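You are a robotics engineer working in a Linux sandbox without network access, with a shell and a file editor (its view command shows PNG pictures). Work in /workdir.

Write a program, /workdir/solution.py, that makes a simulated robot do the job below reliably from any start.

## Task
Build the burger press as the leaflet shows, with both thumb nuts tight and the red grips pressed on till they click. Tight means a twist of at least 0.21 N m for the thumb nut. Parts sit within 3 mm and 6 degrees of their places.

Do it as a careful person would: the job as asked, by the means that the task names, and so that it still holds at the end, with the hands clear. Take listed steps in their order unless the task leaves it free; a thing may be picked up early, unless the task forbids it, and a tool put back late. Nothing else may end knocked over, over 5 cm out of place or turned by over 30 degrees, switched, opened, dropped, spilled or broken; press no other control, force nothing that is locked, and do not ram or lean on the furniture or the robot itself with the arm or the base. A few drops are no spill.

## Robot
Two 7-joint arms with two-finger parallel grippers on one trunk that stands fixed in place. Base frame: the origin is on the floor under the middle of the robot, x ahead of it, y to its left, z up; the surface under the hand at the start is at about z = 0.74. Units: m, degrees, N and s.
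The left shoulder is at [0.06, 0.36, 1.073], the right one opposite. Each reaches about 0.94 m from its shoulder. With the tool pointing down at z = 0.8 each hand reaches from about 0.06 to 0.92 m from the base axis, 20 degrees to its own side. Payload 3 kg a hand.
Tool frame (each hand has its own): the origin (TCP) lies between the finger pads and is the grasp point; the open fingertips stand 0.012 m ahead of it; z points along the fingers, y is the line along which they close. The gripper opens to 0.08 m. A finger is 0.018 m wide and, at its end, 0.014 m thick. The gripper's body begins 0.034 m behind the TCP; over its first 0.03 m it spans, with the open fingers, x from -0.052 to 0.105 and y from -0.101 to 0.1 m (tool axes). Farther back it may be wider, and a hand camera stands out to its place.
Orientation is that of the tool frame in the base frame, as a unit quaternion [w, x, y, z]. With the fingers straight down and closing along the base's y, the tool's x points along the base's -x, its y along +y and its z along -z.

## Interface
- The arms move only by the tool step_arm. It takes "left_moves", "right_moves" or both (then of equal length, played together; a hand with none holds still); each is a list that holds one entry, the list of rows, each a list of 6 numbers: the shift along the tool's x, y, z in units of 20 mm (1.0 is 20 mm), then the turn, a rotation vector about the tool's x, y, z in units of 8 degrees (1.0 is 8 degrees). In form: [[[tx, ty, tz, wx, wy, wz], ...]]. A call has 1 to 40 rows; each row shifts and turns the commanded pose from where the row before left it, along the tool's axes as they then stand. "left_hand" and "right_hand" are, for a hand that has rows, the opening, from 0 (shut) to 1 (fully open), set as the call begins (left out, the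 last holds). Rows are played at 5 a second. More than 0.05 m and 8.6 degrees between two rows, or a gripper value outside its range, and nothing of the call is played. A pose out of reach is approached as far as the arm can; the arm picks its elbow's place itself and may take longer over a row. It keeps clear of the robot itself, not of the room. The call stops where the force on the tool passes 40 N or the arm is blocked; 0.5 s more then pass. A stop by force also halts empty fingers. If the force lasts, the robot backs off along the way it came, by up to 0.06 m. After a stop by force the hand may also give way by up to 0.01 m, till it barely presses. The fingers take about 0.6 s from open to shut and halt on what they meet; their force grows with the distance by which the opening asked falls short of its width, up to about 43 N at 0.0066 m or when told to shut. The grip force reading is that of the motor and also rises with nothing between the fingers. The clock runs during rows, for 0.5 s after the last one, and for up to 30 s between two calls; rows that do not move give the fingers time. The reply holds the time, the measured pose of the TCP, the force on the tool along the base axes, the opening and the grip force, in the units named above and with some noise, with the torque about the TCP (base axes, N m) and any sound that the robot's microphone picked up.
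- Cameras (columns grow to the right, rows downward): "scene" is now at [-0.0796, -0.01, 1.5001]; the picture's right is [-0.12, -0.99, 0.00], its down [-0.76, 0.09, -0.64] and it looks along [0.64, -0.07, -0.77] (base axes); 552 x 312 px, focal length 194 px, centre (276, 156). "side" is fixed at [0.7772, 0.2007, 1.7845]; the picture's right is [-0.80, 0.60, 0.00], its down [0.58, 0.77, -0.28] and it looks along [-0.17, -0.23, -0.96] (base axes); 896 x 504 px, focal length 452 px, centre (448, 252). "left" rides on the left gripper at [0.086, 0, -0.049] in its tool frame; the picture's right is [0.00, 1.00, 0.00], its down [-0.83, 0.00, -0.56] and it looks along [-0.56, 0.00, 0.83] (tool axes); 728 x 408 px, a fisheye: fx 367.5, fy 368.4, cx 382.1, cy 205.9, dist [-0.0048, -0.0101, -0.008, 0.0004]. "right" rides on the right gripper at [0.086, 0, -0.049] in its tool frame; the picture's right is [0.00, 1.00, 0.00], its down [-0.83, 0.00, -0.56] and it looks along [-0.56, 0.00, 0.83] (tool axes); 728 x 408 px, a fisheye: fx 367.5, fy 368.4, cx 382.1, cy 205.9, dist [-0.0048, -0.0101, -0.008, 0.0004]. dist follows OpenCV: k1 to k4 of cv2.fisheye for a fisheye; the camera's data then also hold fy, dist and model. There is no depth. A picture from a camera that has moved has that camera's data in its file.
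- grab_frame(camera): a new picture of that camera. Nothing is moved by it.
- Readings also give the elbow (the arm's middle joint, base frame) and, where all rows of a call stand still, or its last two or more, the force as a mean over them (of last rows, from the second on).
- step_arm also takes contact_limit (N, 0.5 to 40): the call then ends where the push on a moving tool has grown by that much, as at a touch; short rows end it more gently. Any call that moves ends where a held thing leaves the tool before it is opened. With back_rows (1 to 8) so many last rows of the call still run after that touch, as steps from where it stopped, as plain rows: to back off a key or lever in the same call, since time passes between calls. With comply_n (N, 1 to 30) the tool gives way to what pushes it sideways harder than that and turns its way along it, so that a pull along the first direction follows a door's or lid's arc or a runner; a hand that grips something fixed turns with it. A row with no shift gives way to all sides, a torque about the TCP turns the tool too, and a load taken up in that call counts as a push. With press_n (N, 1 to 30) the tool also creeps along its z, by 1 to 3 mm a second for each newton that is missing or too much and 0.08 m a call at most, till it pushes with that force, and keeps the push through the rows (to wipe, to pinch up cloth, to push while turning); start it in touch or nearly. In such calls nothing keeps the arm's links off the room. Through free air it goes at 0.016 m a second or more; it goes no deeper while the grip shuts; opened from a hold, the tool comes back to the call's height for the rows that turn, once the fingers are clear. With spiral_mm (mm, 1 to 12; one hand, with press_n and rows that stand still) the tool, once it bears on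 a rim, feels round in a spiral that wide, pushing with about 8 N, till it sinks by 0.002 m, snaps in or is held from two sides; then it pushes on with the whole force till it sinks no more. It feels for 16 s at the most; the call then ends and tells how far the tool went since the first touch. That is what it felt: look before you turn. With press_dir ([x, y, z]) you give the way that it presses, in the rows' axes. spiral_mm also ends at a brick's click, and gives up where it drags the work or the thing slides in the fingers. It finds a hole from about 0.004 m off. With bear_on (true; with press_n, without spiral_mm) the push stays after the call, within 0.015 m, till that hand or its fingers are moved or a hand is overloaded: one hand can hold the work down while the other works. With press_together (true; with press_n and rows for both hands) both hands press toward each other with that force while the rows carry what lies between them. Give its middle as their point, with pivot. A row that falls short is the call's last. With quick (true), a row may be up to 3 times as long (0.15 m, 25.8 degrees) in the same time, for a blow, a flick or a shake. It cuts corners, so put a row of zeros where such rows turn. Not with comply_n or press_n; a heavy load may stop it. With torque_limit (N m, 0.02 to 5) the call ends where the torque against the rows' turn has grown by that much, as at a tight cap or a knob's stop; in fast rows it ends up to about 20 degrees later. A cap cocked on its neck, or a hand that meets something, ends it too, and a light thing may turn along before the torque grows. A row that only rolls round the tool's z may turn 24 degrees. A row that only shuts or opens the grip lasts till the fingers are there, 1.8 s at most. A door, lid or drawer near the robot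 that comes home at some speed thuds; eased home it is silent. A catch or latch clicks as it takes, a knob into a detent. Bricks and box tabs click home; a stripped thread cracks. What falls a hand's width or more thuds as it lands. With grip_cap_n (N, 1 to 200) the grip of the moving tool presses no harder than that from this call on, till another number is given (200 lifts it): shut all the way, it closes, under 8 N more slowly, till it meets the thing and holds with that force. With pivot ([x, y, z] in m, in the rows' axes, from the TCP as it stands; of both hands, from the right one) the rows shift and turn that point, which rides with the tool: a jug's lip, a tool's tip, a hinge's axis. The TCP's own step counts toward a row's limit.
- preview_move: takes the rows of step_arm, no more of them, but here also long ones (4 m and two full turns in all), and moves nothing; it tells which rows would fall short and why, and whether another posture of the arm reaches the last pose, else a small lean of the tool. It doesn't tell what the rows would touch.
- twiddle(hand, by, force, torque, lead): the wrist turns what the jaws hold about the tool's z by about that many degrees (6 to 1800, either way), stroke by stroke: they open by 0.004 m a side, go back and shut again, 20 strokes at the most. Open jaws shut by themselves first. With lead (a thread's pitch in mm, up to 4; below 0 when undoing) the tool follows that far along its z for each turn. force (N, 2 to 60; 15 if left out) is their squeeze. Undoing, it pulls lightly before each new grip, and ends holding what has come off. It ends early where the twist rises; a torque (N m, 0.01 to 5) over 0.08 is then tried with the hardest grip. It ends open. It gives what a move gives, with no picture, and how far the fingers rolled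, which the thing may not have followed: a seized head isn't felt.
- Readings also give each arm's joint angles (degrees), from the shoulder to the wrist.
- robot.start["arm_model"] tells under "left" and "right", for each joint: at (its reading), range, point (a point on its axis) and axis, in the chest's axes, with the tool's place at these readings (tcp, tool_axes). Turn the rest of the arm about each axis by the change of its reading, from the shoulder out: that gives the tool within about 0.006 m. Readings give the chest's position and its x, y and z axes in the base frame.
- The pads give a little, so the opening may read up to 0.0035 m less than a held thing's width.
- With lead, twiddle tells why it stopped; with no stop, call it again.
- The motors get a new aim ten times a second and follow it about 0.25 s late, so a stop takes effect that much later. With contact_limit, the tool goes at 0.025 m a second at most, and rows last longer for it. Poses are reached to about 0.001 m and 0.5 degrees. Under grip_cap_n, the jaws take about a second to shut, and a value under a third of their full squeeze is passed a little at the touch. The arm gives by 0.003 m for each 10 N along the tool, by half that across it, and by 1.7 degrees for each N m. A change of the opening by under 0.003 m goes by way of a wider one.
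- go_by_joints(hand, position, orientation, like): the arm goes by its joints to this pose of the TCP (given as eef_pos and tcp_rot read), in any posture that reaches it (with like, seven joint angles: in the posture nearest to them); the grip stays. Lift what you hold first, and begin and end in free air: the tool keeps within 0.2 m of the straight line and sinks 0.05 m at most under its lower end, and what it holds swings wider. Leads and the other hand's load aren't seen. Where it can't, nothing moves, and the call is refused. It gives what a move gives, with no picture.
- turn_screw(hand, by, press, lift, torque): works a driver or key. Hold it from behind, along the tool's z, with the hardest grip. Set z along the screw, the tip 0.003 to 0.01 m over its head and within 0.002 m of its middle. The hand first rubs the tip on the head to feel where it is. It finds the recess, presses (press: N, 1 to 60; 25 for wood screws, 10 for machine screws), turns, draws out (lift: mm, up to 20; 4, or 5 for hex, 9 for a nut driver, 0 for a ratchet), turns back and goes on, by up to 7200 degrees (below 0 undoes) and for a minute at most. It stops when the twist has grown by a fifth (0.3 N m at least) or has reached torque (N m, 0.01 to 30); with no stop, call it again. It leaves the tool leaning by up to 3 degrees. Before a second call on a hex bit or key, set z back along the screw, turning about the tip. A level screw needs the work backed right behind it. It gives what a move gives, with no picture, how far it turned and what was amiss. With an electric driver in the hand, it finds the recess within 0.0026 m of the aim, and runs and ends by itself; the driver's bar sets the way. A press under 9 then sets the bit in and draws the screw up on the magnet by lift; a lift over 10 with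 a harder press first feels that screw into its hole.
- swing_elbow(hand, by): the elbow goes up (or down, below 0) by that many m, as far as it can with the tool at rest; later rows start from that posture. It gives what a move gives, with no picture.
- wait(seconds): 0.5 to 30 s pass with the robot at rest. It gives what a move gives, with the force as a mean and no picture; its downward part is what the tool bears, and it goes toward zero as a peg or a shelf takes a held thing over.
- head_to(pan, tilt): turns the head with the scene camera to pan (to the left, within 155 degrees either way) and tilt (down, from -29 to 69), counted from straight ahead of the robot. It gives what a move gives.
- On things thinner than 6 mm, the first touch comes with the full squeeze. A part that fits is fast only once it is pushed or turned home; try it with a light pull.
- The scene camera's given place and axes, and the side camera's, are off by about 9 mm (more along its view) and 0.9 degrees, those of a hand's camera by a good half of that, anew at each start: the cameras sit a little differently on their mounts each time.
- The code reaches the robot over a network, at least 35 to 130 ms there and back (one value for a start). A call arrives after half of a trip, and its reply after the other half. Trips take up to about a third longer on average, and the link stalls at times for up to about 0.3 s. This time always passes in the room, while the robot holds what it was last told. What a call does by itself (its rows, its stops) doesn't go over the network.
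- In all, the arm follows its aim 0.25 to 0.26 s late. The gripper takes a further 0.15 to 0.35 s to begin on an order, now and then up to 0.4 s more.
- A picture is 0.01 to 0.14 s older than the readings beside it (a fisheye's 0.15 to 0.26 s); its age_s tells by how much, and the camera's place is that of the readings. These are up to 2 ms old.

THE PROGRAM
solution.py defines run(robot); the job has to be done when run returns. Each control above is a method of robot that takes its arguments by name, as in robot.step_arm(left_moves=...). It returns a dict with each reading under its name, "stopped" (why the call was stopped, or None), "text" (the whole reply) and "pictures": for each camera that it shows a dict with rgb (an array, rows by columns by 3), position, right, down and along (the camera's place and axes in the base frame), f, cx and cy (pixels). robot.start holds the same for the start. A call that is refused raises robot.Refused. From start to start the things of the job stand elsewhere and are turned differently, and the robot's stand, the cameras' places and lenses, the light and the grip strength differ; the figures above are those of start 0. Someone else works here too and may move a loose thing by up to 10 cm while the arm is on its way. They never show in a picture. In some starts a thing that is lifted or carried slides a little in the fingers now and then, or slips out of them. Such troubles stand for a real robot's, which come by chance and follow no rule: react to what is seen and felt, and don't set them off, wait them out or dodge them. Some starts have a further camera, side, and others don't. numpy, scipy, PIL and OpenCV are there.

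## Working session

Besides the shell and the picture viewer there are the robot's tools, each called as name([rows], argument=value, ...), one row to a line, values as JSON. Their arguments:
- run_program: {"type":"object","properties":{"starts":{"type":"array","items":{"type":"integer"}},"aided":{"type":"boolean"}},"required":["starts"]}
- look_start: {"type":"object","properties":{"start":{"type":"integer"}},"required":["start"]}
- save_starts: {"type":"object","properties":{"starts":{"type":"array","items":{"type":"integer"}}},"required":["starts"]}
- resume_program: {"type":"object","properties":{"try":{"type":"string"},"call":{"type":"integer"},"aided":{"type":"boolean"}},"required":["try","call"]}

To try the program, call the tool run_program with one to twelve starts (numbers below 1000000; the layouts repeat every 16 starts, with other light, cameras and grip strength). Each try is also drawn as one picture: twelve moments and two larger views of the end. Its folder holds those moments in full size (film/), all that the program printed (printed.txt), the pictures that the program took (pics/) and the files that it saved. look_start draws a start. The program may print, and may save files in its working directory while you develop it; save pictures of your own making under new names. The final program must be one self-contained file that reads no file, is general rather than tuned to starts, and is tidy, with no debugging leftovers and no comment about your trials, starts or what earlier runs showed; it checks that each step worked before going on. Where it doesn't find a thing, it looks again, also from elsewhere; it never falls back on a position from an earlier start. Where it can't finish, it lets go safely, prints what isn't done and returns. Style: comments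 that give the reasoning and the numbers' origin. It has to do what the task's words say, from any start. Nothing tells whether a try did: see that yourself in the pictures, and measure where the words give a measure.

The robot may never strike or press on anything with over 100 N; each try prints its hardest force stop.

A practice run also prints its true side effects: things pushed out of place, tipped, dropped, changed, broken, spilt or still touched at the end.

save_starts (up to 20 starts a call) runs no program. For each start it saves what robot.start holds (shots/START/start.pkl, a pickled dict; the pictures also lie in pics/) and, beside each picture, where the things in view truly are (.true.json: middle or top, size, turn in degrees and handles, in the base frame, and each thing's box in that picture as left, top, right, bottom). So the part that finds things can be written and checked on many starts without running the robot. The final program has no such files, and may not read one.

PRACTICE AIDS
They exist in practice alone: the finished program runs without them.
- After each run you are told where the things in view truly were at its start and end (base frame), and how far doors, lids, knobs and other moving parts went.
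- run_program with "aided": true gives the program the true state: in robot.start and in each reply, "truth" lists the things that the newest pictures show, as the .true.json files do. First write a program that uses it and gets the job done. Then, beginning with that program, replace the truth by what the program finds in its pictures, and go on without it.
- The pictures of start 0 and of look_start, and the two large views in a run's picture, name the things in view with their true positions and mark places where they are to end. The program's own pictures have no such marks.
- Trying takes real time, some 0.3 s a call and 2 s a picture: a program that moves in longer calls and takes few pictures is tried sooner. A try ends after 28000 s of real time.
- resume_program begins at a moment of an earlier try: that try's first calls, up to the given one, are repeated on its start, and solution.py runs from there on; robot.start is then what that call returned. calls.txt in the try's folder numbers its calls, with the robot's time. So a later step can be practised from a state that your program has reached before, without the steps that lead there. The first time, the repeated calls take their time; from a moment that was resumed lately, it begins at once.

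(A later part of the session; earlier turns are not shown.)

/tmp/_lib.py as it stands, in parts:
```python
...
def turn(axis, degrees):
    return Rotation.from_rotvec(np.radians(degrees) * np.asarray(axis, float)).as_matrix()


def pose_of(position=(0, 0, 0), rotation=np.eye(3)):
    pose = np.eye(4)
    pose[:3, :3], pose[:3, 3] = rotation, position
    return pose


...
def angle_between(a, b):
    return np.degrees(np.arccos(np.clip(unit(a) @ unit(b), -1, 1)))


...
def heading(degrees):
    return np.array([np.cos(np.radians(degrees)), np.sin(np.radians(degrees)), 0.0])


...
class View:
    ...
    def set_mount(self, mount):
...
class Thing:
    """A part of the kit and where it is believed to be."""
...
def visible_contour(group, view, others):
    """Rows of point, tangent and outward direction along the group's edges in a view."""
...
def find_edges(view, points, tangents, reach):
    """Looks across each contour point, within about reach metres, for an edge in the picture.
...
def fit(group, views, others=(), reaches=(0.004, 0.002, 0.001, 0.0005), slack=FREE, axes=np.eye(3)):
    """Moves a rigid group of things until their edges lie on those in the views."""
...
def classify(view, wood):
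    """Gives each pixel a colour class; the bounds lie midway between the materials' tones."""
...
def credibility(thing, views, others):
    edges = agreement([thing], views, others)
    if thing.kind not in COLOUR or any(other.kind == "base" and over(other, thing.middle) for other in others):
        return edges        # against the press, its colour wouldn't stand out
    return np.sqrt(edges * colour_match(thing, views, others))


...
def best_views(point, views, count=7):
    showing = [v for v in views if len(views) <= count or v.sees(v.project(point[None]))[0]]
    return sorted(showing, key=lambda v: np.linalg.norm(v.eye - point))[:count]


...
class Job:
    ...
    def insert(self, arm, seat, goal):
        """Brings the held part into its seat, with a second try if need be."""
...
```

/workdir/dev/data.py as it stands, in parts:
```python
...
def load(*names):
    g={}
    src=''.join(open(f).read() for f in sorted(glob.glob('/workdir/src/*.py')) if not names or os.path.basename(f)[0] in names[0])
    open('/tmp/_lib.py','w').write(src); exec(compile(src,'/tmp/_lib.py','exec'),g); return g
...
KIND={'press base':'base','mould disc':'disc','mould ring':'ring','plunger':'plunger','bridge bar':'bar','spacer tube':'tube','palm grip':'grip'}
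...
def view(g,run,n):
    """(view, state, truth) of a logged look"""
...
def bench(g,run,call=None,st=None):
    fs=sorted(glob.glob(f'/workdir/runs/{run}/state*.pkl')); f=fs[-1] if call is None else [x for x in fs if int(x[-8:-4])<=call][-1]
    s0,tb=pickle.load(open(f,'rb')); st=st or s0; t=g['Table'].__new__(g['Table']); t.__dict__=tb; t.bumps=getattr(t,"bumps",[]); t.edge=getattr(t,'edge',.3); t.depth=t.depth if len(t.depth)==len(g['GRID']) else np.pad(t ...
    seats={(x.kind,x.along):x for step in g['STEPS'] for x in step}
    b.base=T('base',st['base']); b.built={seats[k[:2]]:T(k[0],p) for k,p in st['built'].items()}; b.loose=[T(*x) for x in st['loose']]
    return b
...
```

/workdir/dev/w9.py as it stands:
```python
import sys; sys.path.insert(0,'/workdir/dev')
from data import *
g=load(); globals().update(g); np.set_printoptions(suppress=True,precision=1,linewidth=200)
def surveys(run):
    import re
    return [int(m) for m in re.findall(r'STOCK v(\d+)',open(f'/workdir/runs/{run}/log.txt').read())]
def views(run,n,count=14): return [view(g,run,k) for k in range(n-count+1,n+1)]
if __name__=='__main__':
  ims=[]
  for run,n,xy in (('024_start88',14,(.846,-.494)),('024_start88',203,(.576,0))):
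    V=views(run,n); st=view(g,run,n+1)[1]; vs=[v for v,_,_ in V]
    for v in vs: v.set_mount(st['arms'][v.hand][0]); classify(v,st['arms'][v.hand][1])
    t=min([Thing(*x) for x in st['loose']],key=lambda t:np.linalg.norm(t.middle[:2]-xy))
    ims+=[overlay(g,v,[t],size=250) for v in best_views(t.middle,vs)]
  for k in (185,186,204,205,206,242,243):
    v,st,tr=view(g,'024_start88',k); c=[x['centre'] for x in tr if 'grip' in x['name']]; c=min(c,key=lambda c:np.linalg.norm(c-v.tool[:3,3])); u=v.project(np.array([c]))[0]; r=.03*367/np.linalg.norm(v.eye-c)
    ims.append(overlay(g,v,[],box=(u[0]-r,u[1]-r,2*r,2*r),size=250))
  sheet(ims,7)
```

View /workdir/view/a.png

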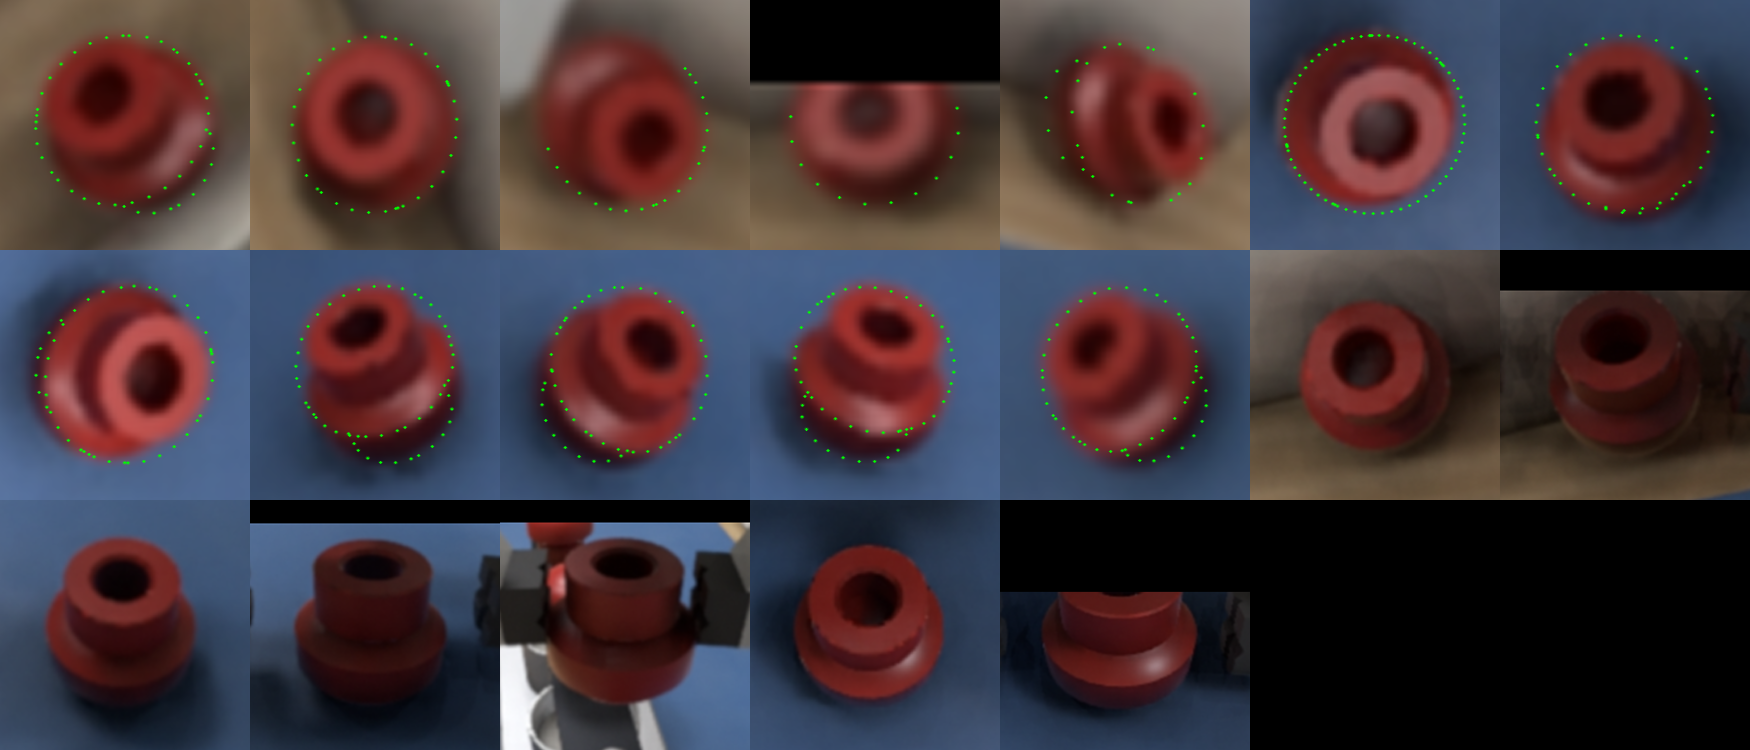

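```bash
cd /workdir; cat > dev/w10.py <<'E'
import sys; sys.path.insert(0,'/workdir/dev')
from w9 import *
def cases(kind='grip'):
    for run in sorted(glob.glob('/workdir/runs/02[134]_*')):
        run=run.split('/')[-1]; seen=[]
        for n in sorted(set(surveys(run))):
            if not os.path.exists(f'/workdir/runs/{run}/v{n+1:03d}.pkl'): continue
            T={}
            for k in range(n-13,n+1):
                for x in pickle.load(open(f'/workdir/runs/{run}/v{k:03d}.pkl','rb'))[2] or []:
                    if KIND.get(x['name'])==kind and x['centre'][2]<.8: T[tuple(np.round(x['centre'],2))]=x
            new=[x for key,x in T.items() if key not in seen and (x['tilt']>5 or (n==14 and key==min(T)))]; seen+=list(T)
            if new: yield run,n,new
def load_case(run,n):
    V=views(run,n); st=view(g,run,n+1)[1]; vs=[v for v,_,_ in V]
    for v in vs: v.set_mount(st['arms'][v.hand][0]); classify(v,st['arms'][v.hand][1])
    return vs,bench(g,run,9999,st)
def scores(t,close):
    s=[]
    for v in close:
        c=visible_contour([t],v,())
        if len(c)>5:
            _,o,st,sc=find_edges(v,c[:,:3],c[:,3:6],.0005); s.append(st*np.exp(-.5*(o/np.maximum(.0006,1/sc))**2))
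    s=np.concatenate(s+[np.zeros(1)]); return s.mean(),(s-.3).sum(),credibility(t,close,())
if __name__=='__main__':
  part=int(sys.argv[1])
  for i,(run,n,new) in enumerate(cases()):
    if i%2!=part: continue
    vs,b=load_case(run,n)
    for x in new:
        c=np.array(x['centre']); close=best_views(c,vs); R=[]
        for tilt,k in ((0,1),(45,6),(90,8),(135,6),(180,1)):
            for a in np.arange(k)*360/k:
                r=turn(heading(a),tilt); t=Thing('grip',pose_of(c+[.001,-.001,0]-r[:,2]*.016,r)); fit([t],close,(),(.003,.002,.001,.0005))
                R.append((abs(angle_between(t.axis,Z)-x['tilt'])<8 and np.linalg.norm(t.middle-c)<.0025,*scores(t,close)))
        R=np.array(R); ok=R[:,0]>0
        best=lambda m:'%.2f %4.0f %.2f'%tuple(R[m,1:].max(0)) if m.any() else '-'
        print(run[-2:],n,'tilt',x['tilt'],'true',best(ok),'| false',best(~ok),ok.sum(),flush=True)
E
export OMP_NUM_THREADS=1 OPENBLAS_NUM_THREADS=1; (timeout 500 python3 dev/w10.py 0 > /tmp/o1 2>&1 & sleep 1; timeout 500 python3 dev/w10.py 1 > /tmp/o2 2>&1; wait); cat /tmp/o1 /tmp/o2 | sort -k4 -n | cut -c1-100 | head -70
```

```text
64 14 tilt 0 true 0.80  146 0.85 | false 0.72  122 0.82 3
66 14 tilt 0 true 0.78  149 0.80 | false 0.74  135 0.77 4
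68 14 tilt 0 true 0.79  113 0.80 | false 0.69   88 0.74 2
69 14 tilt 0 true 0.77  149 0.85 | false 0.72  128 0.82 3
70 14 tilt 0 true 0.80  141 0.78 | false 0.70  116 0.72 3
71 14 tilt 0 true 0.82  167 0.86 | false 0.74  139 0.82 3
72 14 tilt 0 true 0.79   96 0.81 | false 0.70   75 0.77 2
73 14 tilt 0 true 0.82  166 0.88 | false 0.72  133 0.80 2
74 14 tilt 0 true 0.81  158 0.87 | false 0.68  114 0.79 2
75 14 tilt 0 true 0.81  154 0.80 | false 0.73  132 0.77 1
76 14 tilt 0 true 0.84  166 0.82 | false 0.74  139 0.78 1
77 14 tilt 0 true 0.84  167 0.89 | false 0.76  142 0.84 3
78 14 tilt 0 true 0.74  130 0.76 | false 0.69  120 0.73 2
79 14 tilt 0 true 0.83  166 0.87 | false 0.73  132 0.82 2
80 14 tilt 0 true 0.79  158 0.85 | false 0.70  112 0.80 3
82 14 tilt 0 true 0.82  158 0.82 | false 0.76  142 0.78 3
88 14 tilt 0 true 0.78  110 0.81 | false 0.64   71 0.75 3
89 14 tilt 0 true 0.79  159 0.86 | false 0.64  111 0.75 3
90 14 tilt 0 true 0.82  151 0.87 | false 0.75  130 0.83 1
91 14 tilt 0 true 0.81  160 0.81 | false 0.74  136 0.78 1
92 14 tilt 0 true 0.82  161 0.83 | false 0.74  137 0.80 1
93 14 tilt 0 true 0.79  156 0.86 | false 0.73  136 0.82 3
94 14 tilt 0 true 0.75  130 0.76 | false 0.71  126 0.74 3
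95 14 tilt 0 true 0.84  162 0.89 | false 0.73  132 0.82 1
96 14 tilt 0 true 0.78  137 0.84 | false 0.69  111 0.80 4
98 14 tilt 0 true 0.78  142 0.81 | false 0.58   88 0.68 5
67 14 tilt 72 true 0.68  131 0.61 | false 0.45   41 0.51 2
83 14 tilt 72 true 0.61  112 0.61 | false 0.52   76 0.58 2
65 14 tilt 73 true 0.74   72 0.64 | false 0.46   29 0.50 5
81 14 tilt 73 true 0.74   94 0.69 | false 0.47   35 0.53 5
89 245 tilt 73 true 0.67   80 0.62 | false 0.45   26 0.51 2
91 286 tilt 73 true 0.73  158 0.66 | false 0.53   69 0.57 2
91 408 tilt 73 true 0.74  165 0.80 | false 0.43   38 0.60 5
66 174 tilt 77 true 0.51   23 0.62 | false 0.58   46 0.69 3
72 14 tilt 139 true 0.44   36 0.58 | false 0.60   38 0.72 2
88 14 tilt 139 true 0.41   39 0.57 | false 0.58   50 0.72 2
88 203 tilt 180 true 0.64  267 0.75 | false 0.64  116 0.76 1
88 222 tilt 180 true 0.63  224 0.75 | false 0.67  116 0.78 1
88 260 tilt 180 true 0.60  240 0.73 | false 0.61  112 0.74 1
88 298 tilt 180 true 0.62  219 0.74 | false 0.65  109 0.78 1
88 317 tilt 180 true 0.60  239 0.72 | false 0.58  108 0.72 1
88 335 tilt 180 true 0.62  248 0.68 | false 0.54   95 0.65 1
89 199 tilt 180 true 0.53  155 0.64 | false 0.52   69 0.64 1
89 229 tilt 180 true 0.59  178 0.62 | false 0.62   89 0.63 1
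91 150 tilt 180 true 0.51   89 0.53 | false 0.45   38 0.52 1
91 172 tilt 180 true 0.62  110 0.74 | false 0.62   53 0.71 1
91 192 tilt 180 true 0.59  183 0.63 | false 0.48   74 0.59 1
91 227 tilt 180 true 0.61  189 0.62 | false 0.51   76 0.61 1
91 245 tilt 180 true 0.62  280 0.66 | false 0.56  111 0.61 1
91 268 tilt 180 true 0.59  180 0.62 | false 0.50   78 0.60 1
91 268 tilt 180 true 0.62  210 0.74 | false 0.65  102 0.78 1
91 312 tilt 180 true 0.63  212 0.75 | false 0.65  107 0.77 1
91 331 tilt 180 true 0.62  199 0.74 | false 0.63   98 0.75 1
91 370 tilt 180 true 0.63  202 0.75 | false 0.64   88 0.74 1
```

```bash
cd /workdir; ls; wc -l src/*.py
```

```text
dev
pics
runs
shots
solution.py
src
start0
view
    81 src/a_head.py
   123 src/b_view.py
   293 src/c_shape.py
   146 src/d_table.py
   209 src/e_find.py
   108 src/e_stray.py
   233 src/f_plan.py
   254 src/g_bench.py
   158 src/h_arm.py
   425 src/i_job.py
  2030 total
grab_frame gives NO readings. Camera STATED place has a ~1mm world bias; the TCP READING is true -> camera position = reading + R*nominal, R from camera axes (quaternion only 3 decimals).
Source modules in src/*.py (concatenated alphabetically -> solution.py); dev/data.py loads them + survey data.
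Edge fit + refine_mounts accurate to ~0.2-0.3mm. runs/0xx_startS/mount2.pkl = refined mounts. Colour (log R/G, log B/G, log L rel. wood): mat (-.42,.54), neutral (-.13,.25), green(-.23,-.57), red(.3..1,.16), dark L<-.7.
## Pipeline written (src f_plan, g_bench, h_arm, i_job). dev/build.sh "skip=1,troubles=2,until='ring',state='/workdir/runs/X/stateNNNN.pkl'" builds with dev hook (log.txt, vNNN.pkl views, stateNNNN.pkl for resume at call NNNN); no arg = clean build.
dev/t16.py = offline planner test (bash dev/all.sh t16.py). Leaflet = fitted 60deg plane.
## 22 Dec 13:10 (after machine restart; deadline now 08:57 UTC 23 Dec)
First runs 012 (33, 39) mostly worked. Other person moves the part that the arm approaches (ring by 9 cm); a plunger slipped out 13 cm up. dev/data.py: view(g,run,n), bench(g,run,call), ready(g,s). t11.py = detection test (bash dev/all.sh t11.py).
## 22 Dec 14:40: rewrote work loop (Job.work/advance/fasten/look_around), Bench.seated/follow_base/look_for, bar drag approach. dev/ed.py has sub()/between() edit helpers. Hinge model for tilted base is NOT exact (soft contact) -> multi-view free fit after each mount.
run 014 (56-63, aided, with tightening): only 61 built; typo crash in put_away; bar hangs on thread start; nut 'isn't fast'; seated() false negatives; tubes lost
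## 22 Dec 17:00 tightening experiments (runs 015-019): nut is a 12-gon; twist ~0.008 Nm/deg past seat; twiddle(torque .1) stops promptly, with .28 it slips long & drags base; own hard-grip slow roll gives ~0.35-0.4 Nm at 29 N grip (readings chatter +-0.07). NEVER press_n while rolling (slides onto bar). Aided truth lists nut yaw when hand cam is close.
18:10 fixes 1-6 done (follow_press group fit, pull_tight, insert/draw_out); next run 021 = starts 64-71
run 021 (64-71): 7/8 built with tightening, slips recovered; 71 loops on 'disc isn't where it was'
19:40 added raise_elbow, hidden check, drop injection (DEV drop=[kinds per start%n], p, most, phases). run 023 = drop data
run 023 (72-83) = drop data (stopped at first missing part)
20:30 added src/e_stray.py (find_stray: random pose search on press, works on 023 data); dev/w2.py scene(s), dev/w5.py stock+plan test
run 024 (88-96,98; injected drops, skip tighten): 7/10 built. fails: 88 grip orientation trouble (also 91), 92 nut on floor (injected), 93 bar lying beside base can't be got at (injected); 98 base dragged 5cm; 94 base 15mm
```

```bash
cd /workdir; cat src/e_find.py
```

```text
# ---------------------------------------------------------------- finding the parts

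KIT = {"base": 1, "bar": 1, "disc": 3, "grip": 3, "plunger": 3, "tube": 2, "nut": 2, "ring": 3}
# The rings mirror whatever is around them, so they have no colour and are told by their edges.
COLOUR = {"base": [PALE, DIM], "bar": [DARK], "disc": [GREEN], "grip": [RED], "plunger": [PALE, DIM],
          "tube": [PALE, DIM], "nut": [DIM, DARK, BRASS]}
# The tilts at which a part can come to rest, apart from upright or astride the mat's edge.
FALLEN = {"bar": (), "disc": (90,), "grip": (73, 139, 180), "plunger": (104,), "tube": (90,),
          "nut": (40, 90, 180), "ring": (90,)}
ENDS_ALIKE = ("ring", "tube", "bar")
CREDIBLE = 0.49                 # a true fit scores 0.52 to 0.8, a false one 0.47 at the most


def colour_match(thing, views, others):
    """How well the thing's outline parts its own colour from what lies around it (0 to 1)."""
    scores = [np.zeros(4)]
    for view in views:
        contour = visible_contour([thing], view, others)
        contour = contour[np.abs(contour[:, 6:]).sum(1) > 0]
        if len(contour) > 5:
            across = unit(np.cross(contour[:, 3:6], contour[:, :3] - view.eye))
            out = across * np.sign((across * contour[:, 6:]).sum(1))[:, None]
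            pixels = view.project(np.stack([contour[:, :3] - 0.0028 * out, contour[:, :3] + 0.004 * out]))
            inner, outer = np.isin(sample(view.classes, pixels, cv2.INTER_NEAREST), COLOUR[thing.kind])
            scores.append(inner & ~outer)
    return float(np.concatenate(scores).mean())


def credibility(thing, views, others):
    edges = agreement([thing], views, others)
    if thing.kind not in COLOUR or any(other.kind == "base" and over(other, thing.middle) for other in others):
        return edges        # against the press, its colour wouldn't stand out
    return np.sqrt(edges * colour_match(thing, views, others))


def over(base, points):
    """Whether points lie over the base's plate."""
    return (abs(to_local(base.pose, points)[..., :2]) < base.shape.block[:2]).all(-1)


def best_views(point, views, count=7):
    showing = [v for v in views if len(views) <= count or v.sees(v.project(point[None]))[0]]
    return sorted(showing, key=lambda v: np.linalg.norm(v.eye - point))[:count]


def stencil(inside, around):
    """A filter that answers where the inside is filled and the ground around it is not."""
    return (inside / inside.sum() - around / around.sum()).astype(np.float32)


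def peaks(response, count):
    top = (response == ndimage.maximum_filter(response, 9)) & (response > 0.05)
    return [tuple(cell) for cell in np.argwhere(top)[np.argsort(-response[top])[:count]]]


def brightness(view, pixels):
    return tones(sample(view.rgb, pixels))[..., 2:]


def rim_light(view, pixels):
    """How much a pixel stands out as a thin line, as a ring's rim does."""
    grey = np.log(cv2.cvtColor(view.rgb, cv2.COLOR_RGB2GRAY).astype(np.float32) + 20)
    ridge = np.abs(grey - cv2.GaussianBlur(grey, (0, 0), 2))
    return sample(cv2.GaussianBlur(np.minimum(ridge / 0.1, 1), (0, 0), 1.5), pixels)[..., None]


# What gives a round part away from above: the height, what to measure there (None for the part's
# colour), and the inner and outer radius of the spot.  Standing parts first, then fallen ones.
SIGNS = {"disc": [(0.757, None, 0, 0.024), (0.77, None, 0, 0.008)],
         "grip": [(0.767, None, 0, 0.016)],
         "nut": [(0.762, None, 0, 0.013), (0.76, None, 0, 0.007)],
         "plunger": [(0.758, None, 0, 0.024), (0.77, None, 0, 0.009)],
         "tube": [(0.82, brightness, 0.004, 0.01), (0.81, brightness, 0.004, 0.01), (0.755, None, 0, 0.009)],
         "ring": [(0.79, rim_light, 0.025, 0.031), (0.78, rim_light, 0.025, 0.031), (0.77, rim_light, 0, 0.025)]}


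def long_places(kind, views, z, allowed):
    """The likely places of the base or the bar at a height, each with the turn that it has there."""
    shares = class_shares(views, grid_at(z))
    filled = shares[..., DARK] if kind == "bar" else 1 - shares[..., [WOOD, MAT]].sum(-1)
    offsets = np.dstack(np.mgrid[-56:57, -56:57]) * CELL
    angles, responses = np.arange(0, 180, 4), []
    for angle in angles:
        outside = (abs(offsets @ turn(Z, angle)[:2, :2]) - SHAPES[kind].block[:2]).max(-1)
        responses.append(cv2.filter2D(filled, -1, stencil(outside < 0, (outside > 0.003) & (outside < 0.018))))
    return [(np.r_[GRID[cell], z], turn(Z, angles[np.argmax([response[cell] for response in responses])]))
            for cell in peaks(np.max(responses, 0) * allowed, 3)]


def long_guesses(kind, views, table, allowed):
    """Groups of rough poses of the base or the bar, one group for each likely place."""
    return [[table.rest(kind, *place)] for place in long_places(kind, views, 0.762, allowed)]


def round_guesses(kind, views, table, allowed):
    """Groups of rough poses of a round part, one group for each likely place."""
    radius, ranked, tried = np.hypot(*np.mgrid[-16:17, -16:17]) * CELL, [], []
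    for z, measure, inner, outer in SIGNS[kind]:
        if measure is None:
            filled = class_shares(views, grid_at(z))[..., COLOUR[kind]].sum(-1)
        else:
            filled = overlay_views(views, grid_at(z), measure)[..., 0]
        spot = (radius >= inner) & (radius < outer)
        response = cv2.filter2D(filled, -1, stencil(spot, abs(radius - outer - 0.01) < 0.005))
        if inner:
            hollow = cv2.filter2D(filled, -1, stencil(spot, (radius < 0.8 * inner) & (radius > inner - 0.012)))
            response = np.minimum(response, hollow)
        else:
            response = cv2.GaussianBlur(response, (0, 0), 1.5)
        ranked += enumerate(peaks(response * allowed, 12))
    for _, cell in sorted(ranked):
        point = np.r_[GRID[cell], 0]
        if all(np.linalg.norm(point - p) > 0.008 for p in tried):
            tried.append(point)
            yield resting_poses(kind, point, table)


def resting_poses(kind, point, table):
    """All the ways in which such a part might stand or lie at this point."""
    rotations = [np.eye(3)]
    if -0.005 < table.off_mat(point) < 0.03:
        local = to_local(table.mat, point)
        side = np.argmax(abs(local[:2]) - table.mat_half)
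        rotations.append(turn(np.cross(Z, table.mat[:3, side] * np.sign(local[side])), 16))
    for tilt in FALLEN[kind]:
        arc = 1 if tilt == 180 else 180 if kind in ENDS_ALIKE else 360
        rotations += [turn(heading(angle), tilt) for angle in np.arange(0, arc, arc // 8 + 1)]
    # What shows of a plunger is its foot, 0.04 m from its middle; of a tube, any piece of its length.
    shifts = {"plunger": (0.04,), "tube": (-0.018, 0, 0.018)}.get(kind, (0,))
    return [table.rest(kind, point + shift * rotation[:, 2], rotation) for rotation in rotations
            for shift in (shifts if rotation[2, 2] < 1 else shifts[:1])]


def overlap(a, b):
    """Whether two things would be in the same place."""
    if b.shape.block is not None:
        a, b = b, a
    if a.shape.block is not None:
        return bool((abs(to_local(a.pose, b.middle) - Z * 0.01) < a.shape.block + [0, 0, 0.004]).all())
    return np.linalg.norm((a.middle - b.middle)[:2]) < 0.65 * (a.shape.radius + b.shape.radius)


def rests(thing, table):
    """Whether a fitted thing touches the table or the mat, rather than floats or is sunk."""
    corners = to_world(thing.pose, thing.shape.corners)
    return (thing.middle[0] > table.edge + 0.01 and corners[:, 2].min() > TABLE_Z - 0.005
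            and (corners[:, 2] - table.level(corners)).min() < 0.005)


def settle(group, views, others, table):
    """Sets a rigid group exactly upright on the table or the mat, unless the views speak against that."""
    thing = group[0]
    if thing.kind in ENDS_ALIKE and thing.axis[2] < 0:
        thing.pose = thing.pose @ pose_of(Z * thing.shape.height, turn(X, 180))
    foot, tilt, corners = thing.pose[:3, 3], angle_between(thing.axis, Z), thing.shape.corners
    low = to_world(thing.pose, corners[corners[:, 2] < 0.009])
    astride = table.off_mat(low).min() < 0.002 and table.off_mat(low).max() > -0.002
    # Astride the mat's edge, a part leans by 10 mm over the width of its foot at the least.
    if tilt < ({"base": 0.6, "bar": 0.6, "grip": 20, "tube": 20}.get(thing.kind, 6) if astride else 20):
        level = min((TABLE_Z, MAT_Z), key=lambda z: abs(z - foot[2])) if astride else table.level(foot)
        upright = copies(group, pose_of([*thing.middle[:2], level], swing(thing.axis, Z) @ thing.pose[:3, :3]))
        fit(upright, views, others, (0.002, 0.001, 0.0005), SLIDING)
        if agreement(upright, views, others) > 0.85 * agreement(group, views, others):
            for member, better in zip(group, upright):
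                member.pose = better.pose


def still_there(thing, views, known, table):
    """Whether the views show a thing about where it was; it is fitted to them."""
    close, others = best_views(thing.middle, views), neighbours(thing, known)
    fit([thing], close, others)
    settle([thing], close, others, table)
    return credibility(thing, close, others) > CREDIBLE


def find(kind, count, views, table, known, doubted=()):
    """Up to count parts of a kind on the table, the most credible first.

    They aren't among the known things, nor at the doubted places.
    """
    # Within reach, and not inside what is too bulky to be a part.
    allowed = (np.linalg.norm(GRID, axis=-1) < 1.08) & (GRID[..., 0] > table.edge + 0.02) & (GRID[..., 0] < 0.97)
    allowed &= ~footprints(known)
    allowed &= ~ndimage.binary_dilation(table.depth > 0.042, round_kernel(0.027))
    scored = []
    for group in (round_guesses if kind in SIGNS else long_guesses)(kind, views, table, allowed):
        close, others = best_views(group[0].middle, views), neighbours(group[0], known)
        for thing in group:
            fit([thing], close[:4], (), (0.005, 0.003), SLIDING)
        group.sort(key=lambda thing: -credibility(thing, close[:4], ()))
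        for thing in group[:3]:
            fit([thing], close, others, (0.003, 0.002, 0.001, 0.0005))
            if rests(thing, table) and not any(overlap(thing, other) for other in [*known, *doubted]):
                settle([thing], close, others, table)
                scored.append((credibility(thing, close, others), thing))
        if len(most_credible(scored, CREDIBLE + 0.1)) >= count:
            break
    return most_credible(scored, CREDIBLE if kind in SIGNS else 0.35)[:count]


def most_credible(scored, least):
    """The things that score at least this much, with only the best one at each place."""
    found = []
    for score, thing in sorted(scored, key=lambda entry: -entry[0]):
        if score > least and not any(overlap(thing, other) for other in found):
            found.append(thing)
    return found
```

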